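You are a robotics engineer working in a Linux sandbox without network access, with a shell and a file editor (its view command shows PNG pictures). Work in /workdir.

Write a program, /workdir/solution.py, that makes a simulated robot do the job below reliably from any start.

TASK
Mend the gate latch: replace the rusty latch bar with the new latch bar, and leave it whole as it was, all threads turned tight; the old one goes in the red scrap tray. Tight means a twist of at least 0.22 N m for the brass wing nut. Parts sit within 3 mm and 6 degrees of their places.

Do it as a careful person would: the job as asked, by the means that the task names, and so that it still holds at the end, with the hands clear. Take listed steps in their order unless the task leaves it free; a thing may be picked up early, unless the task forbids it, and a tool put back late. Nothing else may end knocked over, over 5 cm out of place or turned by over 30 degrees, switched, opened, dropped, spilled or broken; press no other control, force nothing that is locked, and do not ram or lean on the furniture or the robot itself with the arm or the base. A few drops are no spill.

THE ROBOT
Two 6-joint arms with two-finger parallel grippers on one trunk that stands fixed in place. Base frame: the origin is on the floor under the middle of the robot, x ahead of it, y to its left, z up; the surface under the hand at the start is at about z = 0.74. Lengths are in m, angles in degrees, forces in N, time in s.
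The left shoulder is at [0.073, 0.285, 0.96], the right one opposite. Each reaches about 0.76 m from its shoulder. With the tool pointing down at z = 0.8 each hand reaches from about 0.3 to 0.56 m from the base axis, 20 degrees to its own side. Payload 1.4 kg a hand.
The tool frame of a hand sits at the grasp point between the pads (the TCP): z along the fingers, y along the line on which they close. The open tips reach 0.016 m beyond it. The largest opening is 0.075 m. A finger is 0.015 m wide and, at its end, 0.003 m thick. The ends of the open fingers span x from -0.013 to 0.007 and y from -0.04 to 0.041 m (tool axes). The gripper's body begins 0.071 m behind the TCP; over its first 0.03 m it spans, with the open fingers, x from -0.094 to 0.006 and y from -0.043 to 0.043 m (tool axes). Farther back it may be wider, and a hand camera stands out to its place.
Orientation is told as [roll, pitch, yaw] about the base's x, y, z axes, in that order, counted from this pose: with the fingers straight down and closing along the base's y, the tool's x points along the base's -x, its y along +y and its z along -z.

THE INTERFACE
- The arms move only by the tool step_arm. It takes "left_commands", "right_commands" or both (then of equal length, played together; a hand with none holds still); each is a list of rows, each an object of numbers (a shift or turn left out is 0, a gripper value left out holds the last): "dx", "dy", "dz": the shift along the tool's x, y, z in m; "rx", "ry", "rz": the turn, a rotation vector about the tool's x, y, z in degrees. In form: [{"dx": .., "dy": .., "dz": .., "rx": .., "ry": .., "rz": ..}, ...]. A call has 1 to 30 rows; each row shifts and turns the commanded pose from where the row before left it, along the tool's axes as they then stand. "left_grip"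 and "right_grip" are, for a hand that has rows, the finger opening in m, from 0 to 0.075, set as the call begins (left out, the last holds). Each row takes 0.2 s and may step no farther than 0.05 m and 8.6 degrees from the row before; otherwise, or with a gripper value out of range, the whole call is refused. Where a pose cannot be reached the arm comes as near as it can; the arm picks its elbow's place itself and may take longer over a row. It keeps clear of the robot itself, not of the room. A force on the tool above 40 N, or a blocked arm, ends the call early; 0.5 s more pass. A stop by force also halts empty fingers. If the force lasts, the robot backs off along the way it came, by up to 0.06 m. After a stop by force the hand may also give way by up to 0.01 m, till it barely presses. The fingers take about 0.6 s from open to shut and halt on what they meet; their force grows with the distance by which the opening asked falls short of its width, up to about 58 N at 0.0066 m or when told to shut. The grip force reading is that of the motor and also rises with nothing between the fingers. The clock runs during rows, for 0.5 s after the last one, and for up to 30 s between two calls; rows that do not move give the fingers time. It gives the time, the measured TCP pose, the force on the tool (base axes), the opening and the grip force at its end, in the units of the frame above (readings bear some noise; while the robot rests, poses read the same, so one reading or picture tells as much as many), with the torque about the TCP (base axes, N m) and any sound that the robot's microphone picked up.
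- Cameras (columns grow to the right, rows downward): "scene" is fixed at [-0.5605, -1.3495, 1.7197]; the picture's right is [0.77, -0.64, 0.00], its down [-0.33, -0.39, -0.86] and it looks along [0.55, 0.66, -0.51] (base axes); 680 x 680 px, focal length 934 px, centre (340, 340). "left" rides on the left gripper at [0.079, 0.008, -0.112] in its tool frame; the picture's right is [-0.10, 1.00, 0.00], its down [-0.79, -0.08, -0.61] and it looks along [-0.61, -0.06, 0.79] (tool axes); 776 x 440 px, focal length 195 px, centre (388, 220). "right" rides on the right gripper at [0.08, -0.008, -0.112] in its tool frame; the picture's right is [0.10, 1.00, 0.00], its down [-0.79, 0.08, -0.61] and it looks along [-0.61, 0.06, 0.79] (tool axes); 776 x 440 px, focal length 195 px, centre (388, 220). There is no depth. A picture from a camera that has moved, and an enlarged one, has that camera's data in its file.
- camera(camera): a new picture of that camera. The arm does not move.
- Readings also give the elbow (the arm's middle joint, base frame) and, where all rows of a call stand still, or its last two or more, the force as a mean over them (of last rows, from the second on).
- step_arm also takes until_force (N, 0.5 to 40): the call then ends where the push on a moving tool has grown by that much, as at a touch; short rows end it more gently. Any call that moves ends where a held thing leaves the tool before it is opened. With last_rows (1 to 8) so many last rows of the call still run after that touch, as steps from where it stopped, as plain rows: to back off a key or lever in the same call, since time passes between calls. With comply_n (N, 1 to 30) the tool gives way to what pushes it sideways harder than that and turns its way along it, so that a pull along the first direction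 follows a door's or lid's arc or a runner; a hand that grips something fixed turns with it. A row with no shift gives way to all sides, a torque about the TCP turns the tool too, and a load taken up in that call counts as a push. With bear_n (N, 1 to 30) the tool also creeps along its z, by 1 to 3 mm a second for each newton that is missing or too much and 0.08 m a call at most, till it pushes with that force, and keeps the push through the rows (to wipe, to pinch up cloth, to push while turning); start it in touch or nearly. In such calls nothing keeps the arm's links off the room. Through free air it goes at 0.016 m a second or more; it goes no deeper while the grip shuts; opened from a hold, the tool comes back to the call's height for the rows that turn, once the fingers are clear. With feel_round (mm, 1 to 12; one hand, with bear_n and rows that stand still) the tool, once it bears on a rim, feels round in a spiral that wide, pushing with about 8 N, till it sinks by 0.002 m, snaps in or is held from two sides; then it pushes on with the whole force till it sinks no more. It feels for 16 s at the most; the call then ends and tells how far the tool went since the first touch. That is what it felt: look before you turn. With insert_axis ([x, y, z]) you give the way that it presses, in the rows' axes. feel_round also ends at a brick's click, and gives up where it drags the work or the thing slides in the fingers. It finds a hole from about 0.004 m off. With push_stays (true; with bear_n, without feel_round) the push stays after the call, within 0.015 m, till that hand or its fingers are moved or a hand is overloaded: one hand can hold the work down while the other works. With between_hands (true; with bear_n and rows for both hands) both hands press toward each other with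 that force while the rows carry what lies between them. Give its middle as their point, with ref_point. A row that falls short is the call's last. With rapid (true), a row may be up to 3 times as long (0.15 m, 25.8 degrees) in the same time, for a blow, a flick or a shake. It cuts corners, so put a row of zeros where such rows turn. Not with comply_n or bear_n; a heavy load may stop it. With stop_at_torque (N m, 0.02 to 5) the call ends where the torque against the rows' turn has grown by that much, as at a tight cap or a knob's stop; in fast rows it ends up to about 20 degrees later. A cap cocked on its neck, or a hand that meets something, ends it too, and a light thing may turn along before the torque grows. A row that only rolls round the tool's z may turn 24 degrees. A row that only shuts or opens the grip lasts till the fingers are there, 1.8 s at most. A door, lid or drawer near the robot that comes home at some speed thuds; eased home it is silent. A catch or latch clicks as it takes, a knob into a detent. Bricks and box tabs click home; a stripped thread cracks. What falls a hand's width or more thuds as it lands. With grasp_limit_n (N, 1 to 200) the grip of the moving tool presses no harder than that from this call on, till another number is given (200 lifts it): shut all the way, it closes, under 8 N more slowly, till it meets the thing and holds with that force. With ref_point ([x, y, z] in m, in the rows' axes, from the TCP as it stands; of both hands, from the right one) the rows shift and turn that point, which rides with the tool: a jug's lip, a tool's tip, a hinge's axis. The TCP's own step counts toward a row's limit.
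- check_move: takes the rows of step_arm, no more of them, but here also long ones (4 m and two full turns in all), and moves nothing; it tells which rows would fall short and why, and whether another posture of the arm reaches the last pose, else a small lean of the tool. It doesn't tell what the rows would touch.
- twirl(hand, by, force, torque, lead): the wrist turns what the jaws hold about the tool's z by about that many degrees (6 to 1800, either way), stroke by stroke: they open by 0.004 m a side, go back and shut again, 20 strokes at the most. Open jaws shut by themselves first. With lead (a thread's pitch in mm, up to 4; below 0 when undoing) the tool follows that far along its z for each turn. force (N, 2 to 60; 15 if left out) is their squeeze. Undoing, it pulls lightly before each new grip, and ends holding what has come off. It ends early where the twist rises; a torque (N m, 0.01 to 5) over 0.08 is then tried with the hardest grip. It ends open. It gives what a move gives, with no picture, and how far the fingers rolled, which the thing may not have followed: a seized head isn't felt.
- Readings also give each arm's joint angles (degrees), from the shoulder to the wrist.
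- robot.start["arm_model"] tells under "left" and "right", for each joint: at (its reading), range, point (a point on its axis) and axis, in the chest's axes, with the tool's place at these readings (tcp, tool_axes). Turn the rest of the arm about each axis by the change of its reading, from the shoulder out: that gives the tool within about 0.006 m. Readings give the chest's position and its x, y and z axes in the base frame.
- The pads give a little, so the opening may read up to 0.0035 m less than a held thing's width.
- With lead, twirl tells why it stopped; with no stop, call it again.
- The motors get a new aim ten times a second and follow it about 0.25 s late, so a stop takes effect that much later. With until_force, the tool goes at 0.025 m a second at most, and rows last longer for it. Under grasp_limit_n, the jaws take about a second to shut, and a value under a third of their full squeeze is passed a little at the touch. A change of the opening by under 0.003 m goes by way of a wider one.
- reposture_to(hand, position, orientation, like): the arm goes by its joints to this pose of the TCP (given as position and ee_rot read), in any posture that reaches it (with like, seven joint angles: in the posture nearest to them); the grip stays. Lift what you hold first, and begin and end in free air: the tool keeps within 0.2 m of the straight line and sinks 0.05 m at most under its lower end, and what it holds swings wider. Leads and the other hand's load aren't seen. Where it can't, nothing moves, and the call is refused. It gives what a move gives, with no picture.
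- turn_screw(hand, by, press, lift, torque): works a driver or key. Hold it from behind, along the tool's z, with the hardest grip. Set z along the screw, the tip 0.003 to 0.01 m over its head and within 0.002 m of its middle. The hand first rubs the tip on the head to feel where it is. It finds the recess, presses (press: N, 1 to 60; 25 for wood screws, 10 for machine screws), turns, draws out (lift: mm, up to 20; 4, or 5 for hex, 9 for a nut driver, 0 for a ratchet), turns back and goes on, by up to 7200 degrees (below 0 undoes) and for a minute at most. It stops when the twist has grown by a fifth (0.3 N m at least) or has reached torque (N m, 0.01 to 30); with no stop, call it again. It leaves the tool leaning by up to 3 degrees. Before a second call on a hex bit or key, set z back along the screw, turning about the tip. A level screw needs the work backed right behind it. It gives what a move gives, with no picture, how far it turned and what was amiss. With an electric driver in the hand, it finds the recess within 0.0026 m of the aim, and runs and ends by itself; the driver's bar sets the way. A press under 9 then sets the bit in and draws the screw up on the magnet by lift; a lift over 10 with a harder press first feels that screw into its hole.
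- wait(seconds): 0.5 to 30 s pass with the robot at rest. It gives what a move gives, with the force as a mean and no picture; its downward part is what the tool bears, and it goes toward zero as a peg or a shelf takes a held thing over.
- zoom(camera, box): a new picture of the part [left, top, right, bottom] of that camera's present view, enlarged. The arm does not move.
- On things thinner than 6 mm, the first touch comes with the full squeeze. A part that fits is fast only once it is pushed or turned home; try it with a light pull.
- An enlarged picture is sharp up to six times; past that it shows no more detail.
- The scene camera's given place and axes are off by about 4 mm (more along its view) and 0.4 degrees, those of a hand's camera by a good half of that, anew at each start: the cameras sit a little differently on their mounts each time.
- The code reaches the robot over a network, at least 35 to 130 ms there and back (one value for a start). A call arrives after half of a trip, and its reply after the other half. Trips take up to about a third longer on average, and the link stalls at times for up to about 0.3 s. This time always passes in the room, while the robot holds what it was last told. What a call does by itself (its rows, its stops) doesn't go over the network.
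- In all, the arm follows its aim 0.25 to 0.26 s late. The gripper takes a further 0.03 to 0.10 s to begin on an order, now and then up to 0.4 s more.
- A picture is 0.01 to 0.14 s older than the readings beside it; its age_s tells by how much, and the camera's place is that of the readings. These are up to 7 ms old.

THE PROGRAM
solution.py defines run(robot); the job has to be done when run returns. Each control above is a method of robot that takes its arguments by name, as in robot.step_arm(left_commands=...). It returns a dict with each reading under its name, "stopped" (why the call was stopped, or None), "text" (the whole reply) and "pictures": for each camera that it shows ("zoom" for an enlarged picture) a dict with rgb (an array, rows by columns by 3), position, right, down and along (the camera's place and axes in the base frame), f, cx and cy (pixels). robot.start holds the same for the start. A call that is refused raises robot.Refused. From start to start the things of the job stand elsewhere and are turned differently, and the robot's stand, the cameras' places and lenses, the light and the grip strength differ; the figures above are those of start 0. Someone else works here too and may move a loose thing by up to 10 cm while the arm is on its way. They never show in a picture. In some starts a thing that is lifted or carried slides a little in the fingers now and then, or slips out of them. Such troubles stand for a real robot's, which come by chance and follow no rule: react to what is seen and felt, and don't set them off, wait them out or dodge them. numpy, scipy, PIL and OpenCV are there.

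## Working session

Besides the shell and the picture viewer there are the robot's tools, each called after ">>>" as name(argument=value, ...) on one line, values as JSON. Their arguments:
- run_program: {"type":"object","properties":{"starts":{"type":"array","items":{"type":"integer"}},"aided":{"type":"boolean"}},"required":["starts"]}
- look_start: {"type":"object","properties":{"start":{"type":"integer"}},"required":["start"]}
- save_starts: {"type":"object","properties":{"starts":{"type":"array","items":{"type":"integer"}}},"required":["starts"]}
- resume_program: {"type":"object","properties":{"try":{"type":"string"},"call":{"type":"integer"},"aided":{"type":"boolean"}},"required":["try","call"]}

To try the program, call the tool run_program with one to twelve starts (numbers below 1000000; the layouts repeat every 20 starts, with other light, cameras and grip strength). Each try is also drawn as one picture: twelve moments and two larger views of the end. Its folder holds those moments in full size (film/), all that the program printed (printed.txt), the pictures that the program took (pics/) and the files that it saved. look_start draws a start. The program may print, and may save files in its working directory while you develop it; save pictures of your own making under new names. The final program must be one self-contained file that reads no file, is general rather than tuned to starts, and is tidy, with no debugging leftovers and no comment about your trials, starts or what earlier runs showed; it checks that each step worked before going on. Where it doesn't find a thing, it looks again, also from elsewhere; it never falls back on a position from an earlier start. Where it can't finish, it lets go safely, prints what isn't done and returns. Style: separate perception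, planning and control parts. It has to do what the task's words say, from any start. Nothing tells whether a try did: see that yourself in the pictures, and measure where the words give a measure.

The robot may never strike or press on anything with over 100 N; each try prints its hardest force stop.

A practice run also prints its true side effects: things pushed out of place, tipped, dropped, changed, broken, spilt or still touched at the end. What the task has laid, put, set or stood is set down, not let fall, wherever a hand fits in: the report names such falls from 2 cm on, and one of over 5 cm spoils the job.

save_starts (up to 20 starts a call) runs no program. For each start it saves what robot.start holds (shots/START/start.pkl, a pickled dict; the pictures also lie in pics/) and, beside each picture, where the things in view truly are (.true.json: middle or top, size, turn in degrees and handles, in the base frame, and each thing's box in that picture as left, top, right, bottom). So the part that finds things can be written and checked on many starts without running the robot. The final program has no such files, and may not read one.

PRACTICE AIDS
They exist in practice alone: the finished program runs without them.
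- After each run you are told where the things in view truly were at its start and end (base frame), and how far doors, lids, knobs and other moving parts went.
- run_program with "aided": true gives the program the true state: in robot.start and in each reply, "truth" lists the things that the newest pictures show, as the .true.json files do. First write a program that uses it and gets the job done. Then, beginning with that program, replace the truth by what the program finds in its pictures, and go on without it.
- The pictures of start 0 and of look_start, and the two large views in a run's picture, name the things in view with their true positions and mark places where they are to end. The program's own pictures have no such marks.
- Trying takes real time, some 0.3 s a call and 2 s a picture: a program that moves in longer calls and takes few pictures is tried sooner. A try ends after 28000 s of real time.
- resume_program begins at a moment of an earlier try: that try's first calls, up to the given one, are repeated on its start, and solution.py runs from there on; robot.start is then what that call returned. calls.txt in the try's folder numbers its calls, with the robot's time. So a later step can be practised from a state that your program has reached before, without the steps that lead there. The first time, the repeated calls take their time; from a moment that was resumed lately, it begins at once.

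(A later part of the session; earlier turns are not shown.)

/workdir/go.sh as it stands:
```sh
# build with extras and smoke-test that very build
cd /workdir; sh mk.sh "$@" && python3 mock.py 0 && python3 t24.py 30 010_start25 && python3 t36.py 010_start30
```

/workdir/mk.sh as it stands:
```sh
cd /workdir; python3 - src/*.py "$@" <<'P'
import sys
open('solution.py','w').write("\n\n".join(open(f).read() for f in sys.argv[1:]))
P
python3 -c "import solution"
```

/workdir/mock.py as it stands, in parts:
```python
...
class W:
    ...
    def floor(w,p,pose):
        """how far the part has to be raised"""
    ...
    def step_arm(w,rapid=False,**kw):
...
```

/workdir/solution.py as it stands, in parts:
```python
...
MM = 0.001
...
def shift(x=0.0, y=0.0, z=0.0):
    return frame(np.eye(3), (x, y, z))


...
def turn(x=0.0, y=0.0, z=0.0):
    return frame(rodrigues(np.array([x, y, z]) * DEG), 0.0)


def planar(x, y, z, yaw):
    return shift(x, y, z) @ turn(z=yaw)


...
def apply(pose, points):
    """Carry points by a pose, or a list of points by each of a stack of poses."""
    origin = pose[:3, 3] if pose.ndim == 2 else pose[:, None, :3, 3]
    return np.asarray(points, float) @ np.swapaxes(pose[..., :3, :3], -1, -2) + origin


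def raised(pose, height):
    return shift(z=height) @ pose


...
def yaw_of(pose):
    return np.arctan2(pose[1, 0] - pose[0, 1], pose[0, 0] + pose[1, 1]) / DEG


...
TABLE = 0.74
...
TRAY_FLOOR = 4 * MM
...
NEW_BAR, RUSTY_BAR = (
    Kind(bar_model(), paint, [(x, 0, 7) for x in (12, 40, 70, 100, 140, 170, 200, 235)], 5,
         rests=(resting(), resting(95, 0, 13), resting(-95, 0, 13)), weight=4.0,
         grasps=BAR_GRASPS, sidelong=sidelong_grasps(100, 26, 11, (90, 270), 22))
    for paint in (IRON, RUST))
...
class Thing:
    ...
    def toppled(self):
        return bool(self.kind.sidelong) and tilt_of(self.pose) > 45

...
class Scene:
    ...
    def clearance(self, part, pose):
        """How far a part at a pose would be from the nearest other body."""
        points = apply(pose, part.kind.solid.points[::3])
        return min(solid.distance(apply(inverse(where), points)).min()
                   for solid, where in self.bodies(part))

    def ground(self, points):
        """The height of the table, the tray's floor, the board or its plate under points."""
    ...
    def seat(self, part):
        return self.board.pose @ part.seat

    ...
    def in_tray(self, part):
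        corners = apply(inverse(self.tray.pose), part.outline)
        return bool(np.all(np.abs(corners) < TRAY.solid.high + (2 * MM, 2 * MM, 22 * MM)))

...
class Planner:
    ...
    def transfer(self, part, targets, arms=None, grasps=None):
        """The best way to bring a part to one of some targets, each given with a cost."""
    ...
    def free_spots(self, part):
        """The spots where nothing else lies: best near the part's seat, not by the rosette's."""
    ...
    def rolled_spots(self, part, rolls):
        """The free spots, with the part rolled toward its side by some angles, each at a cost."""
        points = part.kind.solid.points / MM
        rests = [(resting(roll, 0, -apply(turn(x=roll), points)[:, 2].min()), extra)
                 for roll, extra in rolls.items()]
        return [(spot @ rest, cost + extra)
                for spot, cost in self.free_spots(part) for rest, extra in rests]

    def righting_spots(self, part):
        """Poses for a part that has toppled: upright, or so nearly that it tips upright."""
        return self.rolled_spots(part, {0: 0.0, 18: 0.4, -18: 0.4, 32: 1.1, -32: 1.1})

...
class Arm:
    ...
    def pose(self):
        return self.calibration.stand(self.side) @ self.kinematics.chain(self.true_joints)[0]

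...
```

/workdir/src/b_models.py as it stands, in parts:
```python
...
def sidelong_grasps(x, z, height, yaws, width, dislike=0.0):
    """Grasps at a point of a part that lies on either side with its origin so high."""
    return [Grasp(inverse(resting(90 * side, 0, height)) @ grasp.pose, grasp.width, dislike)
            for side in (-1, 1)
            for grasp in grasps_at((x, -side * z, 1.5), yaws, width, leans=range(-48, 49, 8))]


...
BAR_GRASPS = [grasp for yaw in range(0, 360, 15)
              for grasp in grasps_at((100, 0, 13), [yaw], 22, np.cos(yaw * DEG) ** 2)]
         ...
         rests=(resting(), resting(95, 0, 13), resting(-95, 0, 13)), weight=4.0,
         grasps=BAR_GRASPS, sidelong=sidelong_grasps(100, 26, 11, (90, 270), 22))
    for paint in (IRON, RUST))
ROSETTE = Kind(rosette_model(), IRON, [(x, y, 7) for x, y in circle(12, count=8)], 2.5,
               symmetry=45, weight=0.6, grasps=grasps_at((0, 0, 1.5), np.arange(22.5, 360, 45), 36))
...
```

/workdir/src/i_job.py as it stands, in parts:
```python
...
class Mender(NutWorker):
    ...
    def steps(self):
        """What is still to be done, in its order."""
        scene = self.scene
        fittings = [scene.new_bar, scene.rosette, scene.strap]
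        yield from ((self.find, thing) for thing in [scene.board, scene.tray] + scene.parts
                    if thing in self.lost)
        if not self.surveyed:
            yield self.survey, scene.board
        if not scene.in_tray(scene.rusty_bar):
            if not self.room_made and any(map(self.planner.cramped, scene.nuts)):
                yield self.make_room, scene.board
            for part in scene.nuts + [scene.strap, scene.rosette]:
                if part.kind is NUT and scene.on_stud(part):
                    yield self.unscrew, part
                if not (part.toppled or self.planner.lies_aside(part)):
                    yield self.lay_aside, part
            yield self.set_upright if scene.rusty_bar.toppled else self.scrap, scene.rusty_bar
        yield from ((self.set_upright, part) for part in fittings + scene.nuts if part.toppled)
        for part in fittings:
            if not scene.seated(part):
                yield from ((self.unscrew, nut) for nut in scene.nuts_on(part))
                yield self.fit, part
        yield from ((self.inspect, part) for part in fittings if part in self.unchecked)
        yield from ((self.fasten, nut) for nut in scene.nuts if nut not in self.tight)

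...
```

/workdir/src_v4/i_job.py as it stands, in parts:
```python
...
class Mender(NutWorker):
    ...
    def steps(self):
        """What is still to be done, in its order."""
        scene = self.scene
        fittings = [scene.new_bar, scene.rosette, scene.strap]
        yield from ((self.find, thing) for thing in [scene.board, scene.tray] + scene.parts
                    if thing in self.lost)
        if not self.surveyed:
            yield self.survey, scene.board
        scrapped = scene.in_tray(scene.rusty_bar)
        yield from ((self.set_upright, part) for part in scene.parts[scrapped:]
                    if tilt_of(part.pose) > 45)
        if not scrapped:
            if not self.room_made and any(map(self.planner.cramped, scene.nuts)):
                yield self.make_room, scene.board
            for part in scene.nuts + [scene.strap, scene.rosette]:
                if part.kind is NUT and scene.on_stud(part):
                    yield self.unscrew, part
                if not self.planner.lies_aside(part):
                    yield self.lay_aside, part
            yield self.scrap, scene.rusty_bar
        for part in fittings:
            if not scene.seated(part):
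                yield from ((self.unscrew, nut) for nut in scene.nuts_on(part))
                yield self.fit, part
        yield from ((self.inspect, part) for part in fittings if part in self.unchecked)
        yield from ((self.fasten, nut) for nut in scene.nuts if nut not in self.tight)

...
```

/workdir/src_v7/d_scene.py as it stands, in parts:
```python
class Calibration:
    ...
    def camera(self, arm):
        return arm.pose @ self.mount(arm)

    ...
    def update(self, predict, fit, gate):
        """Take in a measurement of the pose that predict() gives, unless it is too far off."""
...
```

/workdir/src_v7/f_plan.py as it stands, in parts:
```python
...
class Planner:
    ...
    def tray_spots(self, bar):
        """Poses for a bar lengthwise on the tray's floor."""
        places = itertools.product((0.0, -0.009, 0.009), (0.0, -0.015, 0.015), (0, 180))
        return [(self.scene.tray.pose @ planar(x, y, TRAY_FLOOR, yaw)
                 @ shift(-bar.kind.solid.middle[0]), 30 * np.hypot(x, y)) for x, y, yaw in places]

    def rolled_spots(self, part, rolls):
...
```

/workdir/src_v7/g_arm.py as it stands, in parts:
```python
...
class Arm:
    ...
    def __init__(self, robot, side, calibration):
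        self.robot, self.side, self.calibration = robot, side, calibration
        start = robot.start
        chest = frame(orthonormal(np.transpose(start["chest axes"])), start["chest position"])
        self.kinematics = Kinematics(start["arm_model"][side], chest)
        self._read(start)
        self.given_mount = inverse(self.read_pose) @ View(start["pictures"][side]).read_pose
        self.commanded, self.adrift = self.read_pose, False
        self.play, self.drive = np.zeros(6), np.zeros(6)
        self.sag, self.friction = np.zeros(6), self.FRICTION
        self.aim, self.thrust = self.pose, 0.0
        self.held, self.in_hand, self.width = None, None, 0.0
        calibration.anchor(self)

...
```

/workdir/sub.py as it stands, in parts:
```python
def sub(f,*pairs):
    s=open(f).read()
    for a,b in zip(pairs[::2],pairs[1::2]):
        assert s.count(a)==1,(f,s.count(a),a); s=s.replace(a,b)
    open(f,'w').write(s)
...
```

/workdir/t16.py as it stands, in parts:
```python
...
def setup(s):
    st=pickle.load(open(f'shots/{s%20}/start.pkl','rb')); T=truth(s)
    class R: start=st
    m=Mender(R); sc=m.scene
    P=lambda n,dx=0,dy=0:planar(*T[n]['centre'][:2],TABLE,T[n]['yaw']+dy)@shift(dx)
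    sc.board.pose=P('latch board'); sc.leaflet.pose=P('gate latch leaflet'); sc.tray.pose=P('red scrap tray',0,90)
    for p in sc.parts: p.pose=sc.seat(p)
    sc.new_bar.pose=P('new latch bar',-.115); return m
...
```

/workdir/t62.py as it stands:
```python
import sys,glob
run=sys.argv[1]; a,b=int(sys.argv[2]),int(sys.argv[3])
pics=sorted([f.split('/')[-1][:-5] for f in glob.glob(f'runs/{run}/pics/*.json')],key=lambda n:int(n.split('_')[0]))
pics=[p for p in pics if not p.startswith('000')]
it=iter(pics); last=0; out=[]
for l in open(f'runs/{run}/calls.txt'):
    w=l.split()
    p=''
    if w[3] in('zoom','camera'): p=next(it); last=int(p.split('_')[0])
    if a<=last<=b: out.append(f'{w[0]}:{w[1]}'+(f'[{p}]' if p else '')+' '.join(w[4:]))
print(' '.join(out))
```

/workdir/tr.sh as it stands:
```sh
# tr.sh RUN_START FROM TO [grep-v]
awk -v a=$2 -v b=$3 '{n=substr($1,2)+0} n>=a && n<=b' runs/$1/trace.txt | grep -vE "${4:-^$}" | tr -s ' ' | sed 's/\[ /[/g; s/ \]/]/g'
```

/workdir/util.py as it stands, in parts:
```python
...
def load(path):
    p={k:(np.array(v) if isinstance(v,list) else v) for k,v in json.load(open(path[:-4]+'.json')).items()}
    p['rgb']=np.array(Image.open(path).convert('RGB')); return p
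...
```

```bash
cd /workdir && cat > e.py <<'E'
from sub import *
sub('src/b_models.py',
'''         grasps=BAR_GRASPS, sidelong=sidelong_grasps(100, 26, 11, (90, 270), 22))
''','''         grasps=BAR_GRASPS, sidelong=sidelong_grasps(100, 26, 11, (90, 270), 22)
         + sidelong_grasps(123, 4, 11, (0, 180), 8, 2.0))
''')
E
python3 e.py; sh mk.sh; SLIP=.01 MOVE=1 python3 mock.py 10 | cut -c1-400; cat exp5.py; cat p2.sh; tail -22 mock.py | cut -c1-220
```

```text
10 FAIL 672s p108 cpu26 (-0.12, 565) ['slid', 'fall rusty bar 91', 'slip rusty bar tilt95'] {'the rusty bar has slipped out of the fingers.': 1, 'no arm has room to take the rusty bar.': 9, 'Not done: the rusty bar is not in the scrap tray; the new bar is not in its place; the rosette is not in its place; the strap is not in its place; the pivot wing nut is not in its place; the near wing': 1}
def settle_part(m, part):
    sc = m.scene; seq = []
    for _ in range(9):
        if sc.board in m.lost: step = m.find, sc.board
        elif part in m.lost: step = m.find, part
        elif part.toppled: step = m.set_upright, part
        elif part.kind is NUT and sc.on_stud(part): step = m.unscrew, part
        else: return ''.join(seq) + '=OK'
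        m.attempt(*step); seq.append(step[0].__name__[0] + (f'{tilt_of(part.pose):.0f}' if part not in m.lost else '!'))
        if seq[-1:] == ['f!']: break
    return ''.join(seq) + '=BAD'
def go(m):
    sc = m.scene; rng = np.random.default_rng(int(abs(m.arms['left'].read_pose[:3, 3].sum()) * 1e5)); res = []
    import io
    with contextlib.redirect_stdout(io.StringIO()):
        for a in m.arms.values(): sc.calibrate_mount(a)
        nut = sc.nuts[0]
        for _ in range(14):
            m.attempt(*next(m.steps()))
            if nut not in m.lost and m.surveyed and m.planner.lies_aside(nut): break
        for i in range(7):
            def carry(part):
                tg = [(raised(s, .015), 4 * rng.random()) for s, _ in m.planner.rolled_spots(part, {62: 0, -62: 0})]
                arm = m.grab(part, lambda _: tg).arm; m.lift(arm); m.bring(arm, tg, rng.uniform(0, .008)); m.let_go(arm)
                raise Trouble('drop')
            m.attempt(carry, nut); m.planner.mishaps.clear()
            res.append(settle_part(m, nut)); say('RESULT', res[-1])
            if 'BAD' in res[-1] or Spy.me.clock > 680: break
    print(*res)
# p2.sh "script args" items... : split items over two processes
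export OMP_NUM_THREADS=1 OPENBLAS_NUM_THREADS=1; c=$1; shift; A=""; B=""; i=0; for x in "$@"; do if [ $((i%2)) = 0 ]; then A="$A $x"; else B="$B $x"; fi; i=$((i+1)); done
python3 $c $A > /tmp/a 2>&1 & python3 $c $B > /tmp/b 2>&1; wait; cat /tmp/a /tmp/b
    return .95*ok
def align(sc,arm,v):
    sc.calibration.state[3:]=0; sc.calibration.reset_board(w.sc.board.pose); sc._follow_board([]); return sees(v,w.sc.board) or True
Scene.picture,Scene.measure,Scene.seek,Scene.align,Scene.calibrate_mount=picture,measure,seek,align,lambda s,a:None
def sight(sc,v): sc.leaflet.pose=w.sc.leaflet.pose; return 2
Scene.sight_leaflet=sight
S.search=lambda *a:[w.sc.board.pose]
if hasattr(S,'hook'):
    for n in('measure','seek'): S.hook(Scene,n,S._m(n))
import signal
def _to(*a): raise TimeoutError
signal.signal(signal.SIGALRM,_to)
for seed in map(int,sys.argv[1:]):
    signal.alarm(int(os.environ.get('TO',100)))
    seed+=int(os.environ.get('ADD',0)); t0=time.time(); w=W(seed); w.pics=0; out=io.StringIO()
    try:
        with contextlib.redirect_stdout(out): S.run(w)
    except Exception:
        import traceback; print([f.name for f in traceback.extract_tb(sys.exc_info()[2]) if f.name!='g'],repr(sys.exc_info()[1]))
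    sc=w.sc; good=sc.in_tray(sc.rusty_bar) and all(sc.seated(p) for p in sc.parts[1:]) and all((h or 1)<-PITCH*11/360 for h in w.h.values())
    L=[l.replace('Setback: ','')[:200] for l in out.getvalue().split('\n') if l and 'mended' not in l and 'calls' not in l]
    print(seed,'OK' if good else 'FAIL',f'{w.clock:.0f}s p{w.pics} cpu{time.time()-t0:.0f}',w.worst,w.ev[:6],dict(collections.Counter(L)),flush=True)
```

```bash
cd /workdir && sed -n 1,26p mock.py | cut -c1-260; cat t16.py | cut -c1-200 | head -20
```

```text
# kinematic mock of robot and perception: tests the job logic only. usage: mock.py SEED... (env SLIP=prob per row, MOVE=1)
import os,sys,pickle,time,io
from solution import *
import solution as S
from util import truth
SLIP=float(os.environ.get('SLIP',0)); MOVE=int(os.environ.get('MOVE',0)); NSLIP=int(os.environ.get('NSLIP',1))
class W:
    class Refused(Exception): pass
    def __init__(w,seed):
        w.rng=np.random.default_rng(seed); s=seed%20; w.start=pickle.load(open(f'shots/{s}/start.pkl','rb')); T=truth(s)
        w.m=Mender(w); w.sc=sc=w.m.scene; w.T={t.name:t for t in sc.parts+[sc.board,sc.tray,sc.leaflet]}
        P=lambda n,dx=0,dy=0:planar(*T[n]['centre'][:2],TABLE,T[n]['yaw']+dy)@shift(dx)
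        sc.board.pose=P('latch board'); sc.leaflet.pose=P('gate latch leaflet'); sc.tray.pose=P('red scrap tray',0,90)
        for p in sc.parts: p.pose=sc.seat(p)
        sc.new_bar.pose=P('new latch bar',-.115)
        w.h={n:0.0 for n in sc.nuts}; w.clock=0; w.ev=[]; w.slips=0; w.moved=False; w.worst=(1,)
        w.A={k:dict(cmd=a.read_pose,q=a.joints,pose=a.read_pose,o=.075,held=None,ih=None,T=0,k=a.kinematics) for k,a in w.m.arms.items()}
    def floor(w,p,pose):
        """how far the part has to be raised"""
        sc=w.sc; pts=apply(pose,p.kind.solid.points); need=(sc.ground(pts)-pts[:,2]).max()
        loc=inverse(sc.seat(p))@pose; H=np.array(p.kind.holes)*MM; holes=apply(loc,H); gap=np.linalg.norm((holes[:,None]-H)[...,:2],axis=2).min(1).max()
        top=STUD_TOP-p.seat[2,3]; was=apply(sc.from_seat(p),H)[:,2].max()<top-.5*MM and gap<6*MM
        if gap<10*MM and tilt_of(pose)<30:
            fits=was or gap<(2*MM if p.kind is NUT else 1*MM)
            need=max(need,((8*MM if p.kind is NUT else 0) if fits else top)-holes[:,2].min())
        return need
import pickle,time,sys
from solution import *
from util import truth
np.set_printoptions(suppress=True, linewidth=200, precision=0)
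def setup(s):
    st=pickle.load(open(f'shots/{s%20}/start.pkl','rb')); T=truth(s)
    class R: start=st
    m=Mender(R); sc=m.scene
    P=lambda n,dx=0,dy=0:planar(*T[n]['centre'][:2],TABLE,T[n]['yaw']+dy)@shift(dx)
    sc.board.pose=P('latch board'); sc.leaflet.pose=P('gate latch leaflet'); sc.tray.pose=P('red scrap tray',0,90)
    for p in sc.parts: p.pose=sc.seat(p)
    sc.new_bar.pose=P('new latch bar',-.115); return m
def plan(m):
    sc=m.scene; pl=m.planner
    def tr(p,tg,arms=None,gr=None):
        t=pl.transfer(p,tg,arms,gr)
        if not t: raise Trouble(p.name)
        pl.active=t.arm; g=t.grasp.pose; a,b=hand_angles(p.pose@g),hand_angles(t.target@g)
        if p.kind is NUT: print(f'>{(inverse(sc.board.pose)@t.target)[:2,3]*1e3}c{t.cost:.1f}',end=' ')
        else:
```

```bash
cd /workdir && cat > t65.py <<'E'
import pickle,time,sys
from solution import *
from util import truth
exec(''.join(open('t16.py').readlines()[4:12]))
ALL=list(RUSTY_BAR.sidelong); KN=[g for g in ALL if g.width>.01]
for s in map(int,sys.argv[1:]):
    rng=np.random.default_rng(s); m=setup(s); sc,pl=m.scene,m.planner; bar=sc.rusty_bar
    for p in sc.nuts+[sc.strap,sc.rosette]: p.pose=min(pl.free_spots(p),key=lambda x:x[1])[0]
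    out=[]
    for k in range(3):
        while True:
            u=rng.random(); a=sc.seat(bar)@shift(.1); c=a[:2,3]*(1-u)+u*sc.tray.pose[:2,3]+rng.normal(size=2)*.015
            y=yaw_of(a)*(1-u)+u*rng.choice([0,-180])+rng.normal()*8
            P=planar(*c,TABLE,y)@shift(-.1)@turn(x=rng.choice([95,-95])); pts=apply(P,bar.kind.solid.points); P=raised(P,(sc.ground(pts)-pts[:,2]).max())
            bar.pose=P
            if sc.clearance(bar,raised(P,MM))>0 and not sc.in_tray(bar): break
        r=[]
        for G in (KN,ALL):
            RUSTY_BAR.sidelong=G
            d=pl.transfer(bar,pl.righting_spots(bar)); e=pl.transfer(bar,pl.rolled_spots(bar,{90:0.0}))
            r.append('/'.join(f'{x.cost:.0f}' if x else '-' for x in (d,e)))
        out.append('>'.join(r))
    print(s,*out,flush=True)
E
timeout 570 sh p2.sh t65.py $(seq 0 19) | paste - - 
```

```text
0 21/15>21/5 21/->21/- 22/4>22/4	2 -/->-/- 10/4>10/4 27/->27/-
4 19/->19/- -/->-/- -/->-/-	6 -/8>-/4 22/3>22/3 19/4>19/4
8 -/->-/3 6/->6/- 9/3>9/3	10 -/40>-/40 -/->-/22 -/->-/90
12 10/3>10/3 11/->11/- -/25>-/4	14 8/4>8/4 7/3>7/3 7/3>7/3
16 -/13>-/13 18/10>18/10 -/10>-/10	18 -/->-/- -/->-/- -/->-/-
1 -/->-/- 8/2>8/2 16/10>16/3	3 7/2>7/2 -/->-/- 8/->8/-
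5 8/->8/- 23/9>23/4 10/5>10/5	7 23/->23/- 23/->23/- 10/->10/-
9 -/->-/- 17/->17/- 20/16>20/3	11 8/3>8/3 -/->-/- 15/->15/-
13 11/5>11/4 8/3>8/3 -/->-/-	15 -/11>-/3 10/5>10/4 19/->19/-
17 8/3>8/3 9/3>9/3 30/15>30/4	19 -/->-/- 9/2>9/2 -/->-/-
```

```bash
cd /workdir && cp -r src src_v8 && cat > e.py <<'E'
from sub import *
sub('src/f_plan.py',
'''        """Poses for a bar lengthwise on the tray's floor."""
        places = itertools.product((0.0, -0.009, 0.009), (0.0, -0.015, 0.015), (0, 180))
        return [(self.scene.tray.pose @ planar(x, y, TRAY_FLOOR, yaw)
                 @ shift(-bar.kind.solid.middle[0]), 30 * np.hypot(x, y)) for x, y, yaw in places]
''','''        """Poses for a bar lengthwise on the tray's floor; on its side, if it has toppled."""
        middle, rests = bar.kind.solid.middle, bar.kind.rests
        rests = [rest @ shift(z=-middle[2]) for rest in rests[1:]] if bar.toppled else rests[:1]
        places = itertools.product((0.0, -0.009, 0.009), (0.0, -0.015, 0.015), (0, 180), rests)
        return [(self.scene.tray.pose @ planar(x, y, TRAY_FLOOR, yaw) @ rest @ shift(-middle[0]),
                 30 * np.hypot(x, y)) for x, y, yaw, rest in places]
''')
sub('src/i_job.py',
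'''            yield self.set_upright if scene.rusty_bar.toppled else self.scrap, scene.rusty_bar
''','''            yield self.scrap, scene.rusty_bar
''')
E
python3 e.py; sh mk.sh; python3 - <<'E'
from solution import *
for r in RUSTY_BAR.rests[1:]: print(apply(r@shift(z=-RUSTY_BAR.solid.middle[2]),RUSTY_BAR.solid.points).min(0),apply(r,RUSTY_BAR.solid.points).min(0))
E
sed -e 's/for G in (KN,ALL)/for G in (ALL,)/' -e 's/e=pl.transfer(bar,pl.rolled_spots(bar,{90:0.0}))/e=pl.transfer(bar,pl.tray_spots(bar))/' t65.py > t66.py; timeout 500 sh p2.sh t66.py $(seq 0 19) | paste - - - -
```

```text
[-0.015      -0.01893888 -0.00088422] [-0.015      -0.03736848 -0.0024966 ]
[-0.015      -0.01972438 -0.00088422] [-0.015      -0.00129478 -0.0024966 ]
0 21/4 21/2 22/3	2 -/24 10/4 27/2	4 19/4 -/2 -/3	6 -/3 22/3 19/3
8 -/3 6/1 9/3	10 -/8 -/10 -/7	12 10/8 11/4 -/7	14 8/3 7/2 7/2
16 -/9 18/8 -/6	18 -/1 -/3 -/1	1 -/19 8/3 16/3	3 7/3 -/11 8/2
5 8/5 23/8 10/9	7 23/3 23/6 10/3	9 -/6 17/5 20/8	11 8/3 -/3 15/1
13 11/5 8/5 -/20	15 -/6 10/7 19/5	17 8/3 9/3 30/6	19 -/6 9/3 -/5
```

```bash
cd /workdir && sh go.sh dev.py | cut -c1-100; SLIP=.01 MOVE=1 python3 mock.py 10 | cut -c1-300
```

```text
0 OK 1140s p174 cpu17 (-0.21, 508) [] {'The pivot wing nut took a twist of 0.46 N m.': 1, 'The near 
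010_start25 [-0.1 -2.2 -0.3] 1 1 1 2 1 1 2 S1 2 2 2 1 2 1 2 1
      [-0.3  0.4 -0.1 -0.2  0.1  2.2] [-0.2  0.2  0.2 -1.2 -0.8 -0.5]
010_start30 13 0.98 [-2.1  5.4  0. ] old [ 6.8  6.6 -9.7]
10 FAIL 699s p113 cpu30 (-0.12, 565) ['slid', 'fall rusty bar 91', 'slip rusty bar tilt95'] {'the rusty bar has slipped out of the fingers.': 1, 'no arm has room to take the rusty bar.': 8, 'Not done: the rusty bar is not in the scrap tray; the new bar is not in its place; the rosette is not in its 
```

>>> resume_program(try="017_start99", call=355, aided=true)

```text
start 99: the program ran to its end; ended at 560 s after 0 calls; force stops 0; side effects: none; picture: runs/020_start99/film.png
truly, at the start (base frame, m): latch board middle [0.352, -0.045, 0.772], turned -79.0 degrees; new latch bar middle [0.338, -0.357, 0.758], turned -11.0 degrees; iron rosette middle [0.328, 0.077, 0.789], turned -79.0 degrees; guide strap middle [0.363, -0.099, 0.79], turned 11.0 degrees; brass wing nut middle [0.328, 0.077, 0.803], turned -79.0 degrees; brass wing nut middle [0.329, -0.106, 0.805], turned -79.0 degrees; brass wing nut middle [0.396, -0.093, 0.805], turned -79.0 degrees; rusty latch bar middle [0.35, -0.035, 0.795], turned -79.0 degrees; red scrap tray top [0.34, 0.215, 0.744], turned -90.0 degrees; gate latch leaflet middle [0.528, -0.088, 0.888], turned -89.0 degrees; red scrap tray middle [0.34, 0.215, 0.755], turned -90.0 degrees; beeswax candle middle [0.235, 0.464, 0.783], turned -90.0 degrees; beeswax candle middle [0.235, 0.512, 0.783], turned -90.0 degrees
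truly, at the end (base frame, m): latch board middle [0.351, -0.046, 0.772], turned -79.0 degrees; new latch bar middle [0.338, -0.357, 0.758], turned -11.0 degrees; iron rosette middle [0.386, 0.035, 0.772], turned -78.0 degrees; guide strap middle [0.38, -0.19, 0.772], turned 11.0 degrees; brass wing nut middle [0.206, 0.053, 0.748], turned 83.0 degrees; brass wing nut middle [0.303, -0.045, 0.778], turned -79.0 degrees; brass wing nut middle [0.398, -0.026, 0.778], turned -48.0 degrees; rusty latch bar middle [0.314, 0.008, 0.782], turned -66.0 degrees; red scrap tray top [0.34, 0.215, 0.744], turned -90.0 degrees; red scrap tray middle [0.34, 0.215, 0.755], turned -90.0 degrees; gate latch leaflet middle [0.528, -0.088, 0.888], turned -89.0 degrees; beeswax candle middle [0.235, 0.464, 0.783], turned -90.0 degrees
Traceback (most recent call last):
  File "solution.py", line 2467, in run
    go(Mender(spy))
       ~~~~~~^^^^^
  File "solution.py", line 2228, in __init__
    super().__init__(robot)
    ~~~~~~~~~~~~~~~~^^^^^^^
  File "solution.py", line 2051, in __init__
    super().__init__(robot)
    ~~~~~~~~~~~~~~~~^^^^^^^
  File "solution.py", line 1776, in __init__
    self.scene = Scene(robot)
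                 ~~~~~^^^^^^^
  File "solution.py", line 906, in __init__
    self.white = {side: View(robot.start["pictures"][side]).white for side in Calibration.SIDES}
                             ~~~~~~~~~~~~~~~~~~~~~~~^^^^^^
KeyError: 'left'


calls 0 pics 0 clock 0 cpu 0
```

```bash
cd /workdir && python3 - <<'E'
import pickle
am=pickle.load(open('runs/017_start99/start.pkl','rb'))['arm_model']
import json,numpy as np
open('exp6.py','w').write('''_run0 = run
def run(robot):
    class R:
        Refused = robot.Refused
        def __getattr__(s, n): return getattr(robot, n)
    r = R(); st = dict(robot.start); st.update(robot.step_arm(left_commands=[{}] * 4, right_commands=[{}] * 4, left_grip=0.075, right_grip=0.075))
    st['pictures'] = {k: robot.camera(camera=k)['pictures'][k] for k in ('left', 'right')}
    st.setdefault('arm_model', %s)
    r.start = st
    _run0(r)
''' % repr(json.loads(json.dumps(am,default=lambda a:np.array(a).tolist()))))
E
sh mk.sh dev.py; SLIP=.01 MOVE=1 python3 mock.py 10 >/dev/null; grep -E "seek|TROUBLE|transfer" /tmp/trace.txt | tail -9 | tr -s ' ' | cut -c1-150; sh mk.sh dev.py exp6.py
```

```text
[360 678s] transfer None
[360 678s] TROUBLE no arm has room to take the rusty bar
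[364 684s] seek rusty bar 0.95 [] [ -6.7 -75.2 -21.5 95. -8.7] 
[365 688s] seek scrap tray 0.95 [] [290. 215. 740. 0. 0.] 
[365 688s] transfer None
[365 688s] transfer None
[365 688s] transfer None
[365 688s] TROUBLE no arm has room to take the rusty bar
[369 694s] seek rusty bar 0.95 [] [ -6.7 -75.2 -21.5 95. -8.7] 
```

>>> resume_program(try="017_start99", call=355, aided=true)

```text
start 99: the program ran to its end; ended at 1450 s after 596 calls; force stops 0; side effects: none; picture: runs/021_start99/film.png
truly, at the start (base frame, m): latch board middle [0.352, -0.045, 0.772], turned -79.0 degrees; new latch bar middle [0.338, -0.357, 0.758], turned -11.0 degrees; iron rosette middle [0.328, 0.077, 0.789], turned -79.0 degrees; guide strap middle [0.363, -0.099, 0.79], turned 11.0 degrees; brass wing nut middle [0.328, 0.077, 0.803], turned -79.0 degrees; brass wing nut middle [0.329, -0.106, 0.805], turned -79.0 degrees; brass wing nut middle [0.396, -0.093, 0.805], turned -79.0 degrees; rusty latch bar middle [0.35, -0.035, 0.795], turned -79.0 degrees; red scrap tray top [0.34, 0.215, 0.744], turned -90.0 degrees; gate latch leaflet middle [0.528, -0.088, 0.888], turned -89.0 degrees; red scrap tray middle [0.34, 0.215, 0.755], turned -90.0 degrees; beeswax candle middle [0.235, 0.464, 0.783], turned -90.0 degrees; beeswax candle middle [0.235, 0.512, 0.783], turned -90.0 degrees
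truly, at the end (base frame, m): latch board middle [0.353, -0.046, 0.772], turned -79.0 degrees; new latch bar middle [0.351, -0.035, 0.795], turned -79.0 degrees; iron rosette middle [0.329, 0.077, 0.789], turned -79.0 degrees; guide strap middle [0.364, -0.099, 0.79], turned 11.0 degrees; brass wing nut middle [0.397, -0.093, 0.805], turned -14.0 degrees; brass wing nut middle [0.33, -0.106, 0.805], turned -79.0 degrees; brass wing nut middle [0.329, 0.077, 0.803], turned 40.0 degrees; rusty latch bar middle [0.291, 0.217, 0.77], turned 1.0 degrees; red scrap tray middle [0.34, 0.215, 0.755], turned -90.0 degrees
Setback: the pivot wing nut is not where it was.
Setback: the near wing nut is not where it was.
Setback: the far wing nut is not where it was.
Setback: the strap is not where it was.
Setback: the rosette is not where it was.
Setback: the rusty bar is not where it was.
Setback: the rusty bar has slipped out of the fingers.
The pivot wing nut took a twist of 0.58 N m.
The near wing nut took a twist of 0.48 N m.
The far wing nut took a twist of 0.51 N m.
The gate latch is mended.
[102] !!stopped in row 8 (left hand): the held thing left 
calls 593 pics 143 clock 1449.5 cpu 134
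```

```bash
cd /workdir && sh tr.sh 021_start99 86 114 'align' | cut -c1-170; python3 t62.py 021_start99 0 2000 | tr ' ' '\n' | grep -E "^(9[0-9]|10[0-9]|11[0-4]):.*\[" | tr '\n' ' '
```

```text
[86 716s] seek rusty bar 0.8 [(0.81, 268), (0.81, 268), (0.8, 242)] [143.5 12. 13.3 112.4 -166.3] err[-9.9 29.6 1.2] yaw0.7 tilt100
[87 716s] seek rusty bar 0.87 [(0.87, 260), (0.87, 260), (0.79, 264)] [-49.6 -35.2 14.9 112. 13.4] err[2.5 1. 3.] yaw0.4 tilt100
[87 716s] == scrap rusty bar
[88 727s] arm l 10 at [339.2 219.1 900.9 0.3 -0.1 0.1] off [-0.1 1.6 0.9 0.3 -0.1 0.1] o75.0 F [4.5 -1.6 0.2] T0.04
[89 727s] seek scrap tray 0.97 [(0.97, 122), (0.97, 120), (0.96, 112)] [339.8 218.1 740. 0. -0.] err[-0.2 3.1 -0.5] yaw-0.0 tilt0
[89 727s] -- grab rusty bar 
[89 727s] transfer left [-0. 6. -155.6] [-0. -11. 90.] c6.5
[90 732s] arm l 1 at [338.7 219.5 901.2 0.3 -0.2 -0.1] off [-0.6 2. 1.2 0.3 -0.2 -0.1] o37.0 F [2.9 -1.5 1.3] T0.02
[91 735s] arm l 15 at [305. 23.8 820.1 -0.4 5.6 -155.7] off [-0.6 3.3 -2.4 0.2 0.6 -0.] o37.0 F [0.4 0.4 1.4] T-0.01
[92 735s] measure rusty bar True [(0.84, 216), (0.29, 122), (0.0, 72)] [-51.4 -34.5 4. 100.4 15.3] err[0.5 2.3 -0.2] yaw2.3 tilt100
[92 735s] measure rusty bar True [] [-52.3 -32.2 10.1 100.4 13.2] err[3.3 3.8 1.7] yaw0.2 tilt100
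[92 735s] transfer left [10.4 -0. -65.8] [5. -0. 0.] c3.8
[93 738s] arm l 1 at [304.1 25.3 819.4 -0.9 5.6 -155.8] off [-1.4 4.7 -3.2 0.6 0.7 -0.1] o23.1 F [0.3 0.6 0.3] T0.03
[94 741s] arm l 10 at [330. 12.1 822. 10.2 0.5 -65.7] off [-2. 0.9 -2.7 0.4 0.4 0.1] o23.1 F [0.5 -0.1 2.2] T-0.05
[95 741s] measure rusty bar True [(0.79, 152), (0.78, 151), (0.77, 151)] [-51.4 -34.7 8.9 100.8 12.4] err[0.7 2.4 -0.6] yaw-0.6 tilt100
[95 741s] measure rusty bar True [] [-50.5 -34.6 7.1 100.8 13.] err[0.9 1.4 -1.4] yaw0.0 tilt100
[96 743s] arm l 5 at [328.3 9.1 789.9 10.3 0.3 -66.] off [-1.1 0.3 0.1 0.1 0.6 -0.] o23.1 F [0.9 0.8 0.8] T-0.02
[97 743s] measure rusty bar True [(0.75, 133), (0.44, 125), (0.0, 132)] [-51.4 -34.7 6.6 100.3 13.9] err[0.6 2.4 -0.3] yaw0.9 tilt100
[97 743s] measure rusty bar True [] [-51.7 -34.8 7. 100.3 13.2] err[0.7 2.7 -1.3] yaw0.2 tilt100
[98 744s] arm l 1 at [328.5 9.8 790.1 10.2 0.1 -66.1] off [-0.9 -0.3 0.4 0.1 0.1 -0.3] o23.1 F [1.8 -2.7 0.8] T0.03
[99 745s] arm l 1 at [328.5 10.2 789.3 10.3 0.1 -66.1] off [-0.9 0.1 3.1 0.1 0. -0.3] o23.1 F [0.5 -3.2 5.] T-0.02
[100 746s] arm l 1 at [328.9 10.9 788.5 10.2 0.2 -65.8] off [-0.5 0.8 2.3 0.2 0.1 -0.] o7.8 F [-0.8 0.6 4.] T0.06
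[100 746s] -- lift left
[101 747s] arm l 2 at [329.1 11.6 790.6 10.2 0.3 -65.8] off [-0.2 1.4 -2.7 0.2 0.2 -0.] o7.8 F [-0.3 -1.5 -5.6] T0.01
[101 747s] -- bring left 
[101 747s] transfer left [10.2 0.3 -65.8] [5. 0.2 -0.1] c0.0
[102 749s] !! ['stopped in row 8 (left hand): the held thing left the tool; the commanded pose is now the measured one']
[102 749s] TROUBLE the rusty bar has slipped out of the fingers
[102 749s] -- recover
[102 749s] -- let_go left
[103 750s] arm l 1 at [335.3 48.2 847.7 10.1 -0.7 -54.9] off [0.6 -0.5 -1.1 -0.1 -0.1 0.4] o0.0 F [1.2 -0.6 1.5] T-0.03
[104 751s] arm l 1 at [334.6 49.2 846.4 10. -0.7 -54.7] off [-0.1 0.5 -2.4 -0.2 -0.1 0.6] o12.0 F [0.5 -0.3 0.7] T0.02
[105 753s] arm l 4 at [334.7 48.7 880.6 10.1 -1. -54.7] off [-0.1 -0. -0.2 -0.4 -0.3 0.6] o12.0 F [0.3 -0.1 0.3] T-0.02
[105 753s] == find rusty bar
[106 755s] arm l 7 at [322.5 44.7 899.5 -0.4 -0.2 0.1] off [1.5 -1.1 -0.5 -0.4 -0.2 0.1] o75.0 F [2.7 -2.7 0.5] T-0.02
[107 755s] seek rusty bar 0.83 [(0.83, 251), (0.83, 238), (0.8, 272)] [-51.7 -33.3 11.8 105.3 12.9] err[1. 3. 1.9] yaw-0.1 tilt101
[107 755s] == scrap rusty bar
[108 760s] arm l 7 at [340.4 219. 899.2 -0.1 -0.3 0.5] off [1. 0.9 -0.8 -0.1 -0.3 0.5] o75.0 F [3.4 -0.5 -0.1] T0.02
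[109 760s] seek scrap tray 0.97 [(0.97, 120), (0.96, 112), (0.95, 108)] [339.2 216.4 740. 0. -0.2] err[-0.8 1.4 -0.5] yaw-0.2 tilt0
[109 760s] -- grab rusty bar 
[109 760s] transfer left [15.3 -0. -66.1] [5. -0. -0.2] c4.6
[110 765s] arm l 1 at [340.3 219.3 899.3 0. -0.3 0.4] off [1. 1.2 -0.7 0. -0.3 0.4] o23.1 F [1.9 -0.8 0.2] T0.00
[111 768s] arm l 9 at [327.8 7.2 827.7 15.1 -0.6 -65.9] off [-2. -2.8 1.7 -0.6 -0. 0.2] o23.1 F [-1.6 1.4 1.] T0.04
[112 768s] measure rusty bar True [(0.8, 154), (0.79, 159), (0.79, 155)] [-51.4 -32.1 5.2 101.3 15.1] err[0.9 2.4 1.] yaw2.1 tilt101
[112 768s] measure rusty bar True [] [-53.5 -33.1 10.1 101.3 12.8] err[0.4 4.6 1.5] yaw-0.1 tilt101
[113 770s] arm l 5 at [328.6 11.1 792.3 11.5 -0.1 -66.2] off [-1.2 -0.8 -0.4 -0. -0.3 -0.1] o23.1 F [1.2 -2.4 0.1] T0.02
[114 770s] measure rusty bar True [(0.74, 131), (0.45, 91), (0.0, 130)] [-50.1 -32.8 13. 100.3 8.6] err[1. 1.8 -2.4] yaw-4.3 tilt101
[114 770s] measure rusty bar True [] [-46.3 -31.9 7. 100.3 12.2] err[1.5 -2.5 -1.3] yaw-0.8 tilt101Traceback (most recent call last):
  File "/workdir/t62.py", line 9, in <module>
    if w[3] in('zoom','camera'): p=next(it); last=int(p.split('_')[0])
                                   ~~~~^^^^
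StopIteration
```

```bash
cd /workdir && sh tr.sh 021_start99 115 136 'align' | cut -c1-170; ls runs/021_start99/pics/*.png | sed 's/.*\///' | sed -n 50,72p | tr '\n' ' '
```

```text
[115 772s] arm l 1 at [328.3 9.1 788.8 10.4 0.7 -66.7] off [-2.8 4.4 -0.9 0.7 0.2 0.1] o23.1 F [-3.5 6.3 2.2] T-0.01
[116 773s] arm l 1 at [333.6 0.9 790.9 10.4 -0.8 -67.] off [2.4 -3.8 1.2 -0.7 -0.4 -0.2] o23.1 F [-1.9 2.9 -0.3] T0.03
[117 774s] arm l 1 at [331.7 3.7 790.9 10.3 -0.2 -66.7] off [0.6 -1. 1.2 -0.2 -0. 0.1] o23.1 F [2.4 -4.1 -0.9] T-0.03
[118 774s] arm l 1 at [330.5 5.2 788.7 10.2 0.1 -66.6] off [-0.6 0.5 2.5 0. 0.1 0.1] o23.1 F [-0.4 -0.4 3.2] T0.02
[119 775s] arm l 1 at [330.6 5.4 788.4 10.3 0.1 -66.4] off [-0.6 0.7 2.2 0.1 0.1 0.3] o7.8 F [-1.7 0.7 2.8] T-0.02
[119 775s] -- lift left
[120 776s] arm l 2 at [332.6 3.2 792.9 10.5 -0.2 -66.4] off [1.4 -1.5 -0.3 -0.1 -0.2 0.4] o7.8 F [1.7 -3.7 -5.7] T-0.09
[120 776s] -- bring left 
[120 776s] transfer left [10.5 -0.2 -66.4] [5. 0.2 0.1] c0.0
[121 781s] arm l 22 at [342.9 229.8 807.1 5. -0. 0.3] off [-1.8 -0.2 -1.4 0. -0.2 0.1] o7.8 F [0.5 -0.3 -2.5] T-0.02
[122 781s] seek scrap tray 0.92 [(0.92, 75), (0.91, 76), (0.91, 76)] [303.5 219.3 740. 0. -0.1] err[-36.5 4.3 -0.5] yaw-0.1 tilt0
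[122 781s] -- bring left 
[122 781s] transfer left [5. -0. 0.3] [5. 0.2 0.2] c0.3
[123 785s] arm l 8 at [309.1 232.8 802.7 4.9 -0. 0.4] off [-0.1 -0. -0.7 -0.1 -0.2 0.2] o7.8 F [0.3 0. -1.8] T-0.02
[123 785s] -- put left 
[123 785s] -- bring left 
[123 785s] transfer left [4.9 -0. 0.4] [5. 0.2 0.2] c0.3
[124 786s] arm l 2 at [302.6 233.2 781. 5. 1.8 0.4] off [-6.6 0.4 5.5 -0. 1.6 0.2] o8.0 F [0.2 0.8 3.4] T0.01
[124 786s] -- press_down left 
[125 788s] arm l 6 at [302.5 233.4 770.8 5. 1.9 0.3] off [-6.7 0.6 10.3 -0. 1.7 0.1] o7.8 F [0.5 1.1 8.6] T-0.01
[125 788s] -- let_go left
[126 789s] arm l 1 at [302.8 233.3 771.9 5. 1.9 0.1] off [0.2 -0.1 1.1 -0. -0. -0.1] o7.8 F [1.4 0.3 -2.9] T-0.05
[127 790s] arm l 1 at [303.5 232.4 771.8 4.9 1.7 0.1] off [1. -1.1 1. -0. -0.2 -0.1] o19.7 F [2. 0. -1.3] T0.00
[128 791s] arm l 4 at [303.5 232.2 803.8 4.8 1.3 0.1] off [1. -1.2 1. -0.2 -0.6 -0.1] o19.7 F [-0.2 0.7 -1.9] T-0.02
[129 791s] measure rusty bar True [(0.84, 151), (0.84, 147), (0.81, 151)] [-185. -118.2 -3.9 90.3 78.2] err[0.7 3.2 0.8] yaw-1.7 tilt90
[129 791s] measure rusty bar True [] [-182.8 -112.1 -18.1 90.3 79.3] err[7.2 2.2 -11.2] yaw-0.6 tilt90
[129 791s] == set_upright far wing nut
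[129 791s] -- grab far wing nut 
[129 791s] transfer None
[129 791s] transfer right [0. 14.5 -0.8] [-0. 16. 11.] c3.1
[129 791s] transfer left [-0. -0. 11.] [-0. 58. 41.] c21.1
[129 791s] transfer left [-0. 16. -19.] [0. -42. -79.] c5.4
[129 791s] transfer left [-0. -16. -49.] [-0. 42. 41.] c8.4
[129 791s] transfer left [-0. 24. -79.] [0. -34. -49.] c17.5
[129 791s] transfer left [-0. 16. 71.] [0. -42. -79.] c6.5
[129 791s] transfer right [-0. -16. 41.] [-0. 42. 131.] c8.4
[129 791s] transfer left [-0. 16. 11.] [0. -42. -79.] c5.4
[129 791s] transfer right [-0. -0. 161.] [0. -58. 71.] c14.6
[129 791s] transfer right [0. 14.5 -0.8] [-0. 16. -49.] c12.7
[130 810s] arm l 7 at [260.1 320.7 949.4 0.1 -0.7 0.3] off [0.1 0.7 -0.6 0.1 -0.7 0.3] o19.7 F [0.2 -0.4 -1.9] T0.05
[131 811s] arm r 1 at [240.1 -521.3 949.7 -0.2 -0.2 -45.] off [0.1 -1.3 -0.3 -0.3 -0. 0.] o47.0 F [0.6 0.1 0.1] T-0.02
[132 816s] arm r 20 at [209.6 55.1 787.1 -0.5 13.6 -1.] off [2.3 -0.4 -3.9 -0.5 -1. -0.1] o47.0 F [0.4 0.5 1.5] T0.00
[133 816s] measure far wing nut True [(0.87, 130), (0.87, 130), (0.87, 130)] [-176.8 -148.3 -48. 89.7 0.3] err[0.1 2.1 -1.9] yaw18.3 tilt90
[133 816s] measure far wing nut True [] [-176.9 -149. -45.6 89.7 -17.3] err[-0.5 2.1 0.5] yaw0.7 tilt90
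[134 818s] arm r 5 at [207.9 54.8 757.2 -0.4 16. -6.3] off [2.1 -0.2 -1.7 -0.5 -0.3 0.1] o46.8 F [0.3 -0.1 1.9] T0.00
[135 818s] measure far wing nut True [(0.9, 130), (0.89, 129), (0.89, 129)] [-176.8 -148.5 -46.9 89.9 0.5] err[-0. 2.1 -0.9] yaw18.5 tilt90
[135 818s] measure far wing nut True [] [-176.9 -148.9 -45.6 89.9 -17.4] err[-0.4 2.1 0.5] yaw0.6 tilt90
[136 820s] arm r 1 at [207.5 54.7 757.4 -0.2 15.9 -6.4] off [1.6 -0.3 -1.5 -0.2 -0.2 0.] o47.0 F [-0.6 -0.6 0.5] T-0.02
539_zoom.png 543_zoom.png 545_zoom.png 558_zoom.png 560_zoom.png 562_zoom.png 572_zoom.png 576_zoom.png 578_zoom.png 581_zoom.png 583_zoom.png 585_zoom.png 588_zoom.png 590_zoom.png 592_zoom.png 594_zoom.png 596_zoom.png 601_zoom.png 603_zoom.png 605_zoom.png 609_zoom.png 611_zoom.png 613_zoom.png 
```

```bash
cd /workdir && cat sn.py | cut -c1-220; grep -h "seek scrap" runs/01[5-7]_start*/trace.txt | sed 's/.*err\[ *//' | awk '{printf "%s ",$1}'
```

```text
import glob,pickle,sys,time
from solution import *
from util import load,stack,hs
np.set_printoptions(suppress=True, linewidth=200, precision=1)
def snaps(run):
    d=glob.glob('runs/'+run)[0]; pics=[p for p in sorted(glob.glob(d+'/pics/*.png'),key=lambda p:int(p.split('/')[-1].split('_')[0])) if '/000_' not in p]
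    L=pickle.load(open(d+'/snaps.pkl','rb'))
    for s in L: s['file']=pics[s['pic']-1]
    return L
_st=pickle.load(open('shots/0/start.pkl','rb'))
def restore(s):
    class R: start=_st
    sc=Scene(R); T={t.name:t for t in sc.parts+[sc.board,sc.tray,sc.leaflet]}
    for n,p in s['things'].items(): T[n].pose=p
    v=View(load(s['file']),s['white']); v.pose=s['pose']; v.blinds=list(zip([FINGERS[-1],FINGERS[1],PALM],s['blinds'],[.8*MM,.8*MM,0]))
    return sc,v,T[s['name']]
def draw(v,items,box=None,k=1):
    im=cv2.resize((255*(v.rgb/255)**.75).astype(np.uint8),None,fx=k,fy=k,interpolation=cv2.INTER_CUBIC); tc=inverse(v.pose); 
    for (so,p),c in zip(items,[(0,255,0),(255,0,255),(0,255,255),(255,255,0)]*9):
        q=apply(tc@p,so.points[so.visible_edges(inverse(tc@p)[:3,3])]); px=(v.project(q)+.5)*k
        for u,w in px[v.shows(q)].astype(int): cv2.circle(im,(int(u),int(w)),1 if k>1 else 0,c,-1)
    if box is not None:
        c=((v.project(apply(tc,box[0]))+.5)*k).astype(int); r=box[1]*k; im=np.pad(im,((r,r),(r,r),(0,0))); c=np.clip(c,0,np.array(im.shape[1::-1])-2*r); im=im[c[1]:c[1]+2*r,c[0]:c[0]+2*r]
    return im
def picat(run,n):
    d='runs/'+run; log=pickle.load(open(d+'/log.pkl','rb')); k=sum(l[0] in('zoom','camera') for l in log[:n])
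    return [p for p in sorted(glob.glob(d+'/pics/*.png'),key=lambda p:int(p.split('/')[-1].split('_')[0])) if '/000_' not in p][k-1]
def troubles(run,what=''):
    return [int(l.split()[0][1:]) for l in open(f'runs/{run}/trace.txt') if 'TROUBLE' in l and what in l]
def grid(ims,cols,w=520,out='/workdir/pics/m.png'):
    ims=[cv2.resize(i,(w,int(w*i.shape[0]/i.shape[1])),interpolation=cv2.INTER_AREA) for i in ims]; stack([hs(ims[i:i+cols]) for i in range(0,len(ims),cols)],out)
from util import truth
def trueboard(s):
    import json
    T=truth(s); c=np.array(T['latch board']['centre']); d=np.array(T['guide strap']['centre'])-T['iron rosette']['centre']
    return planar(c[0],c[1],TABLE,np.degrees(np.arctan2(d[1],d[0])))
-0.4 0.7 0.4 -0.4 -0.2 1.6 0.3 -3.9 -0.1 -0.1 6. 2.4 -0.4 3.2 1.9 4. 6.3 3.8 -0.6 -3.4 -0.8 1.6 -0.7 0.1 0.3 7.5 1. -2.9 0.1 -0.6 7.3 -0.4 -4.8 -1.9 -2.1 -3.8 -5.7 0.5 -1.5 -0.8 3.6 1.2 -0.8 0.7 0.1 3.7 0.2 0.9 -1.6 -3.3 0.4 3. 0.6 0.3 1. 0.2 -0.4 4.5 0.9 1.8 0.7 -3.3 1.1 13.1 5.6 8.1 0.6 0.8 1.9 -0.8 3.5 1.2 -0.7 -2. -1.5 0.4 1. -2.3 -0.6 -1.7 -2.3 3. -0. -0.7 0.2 
```

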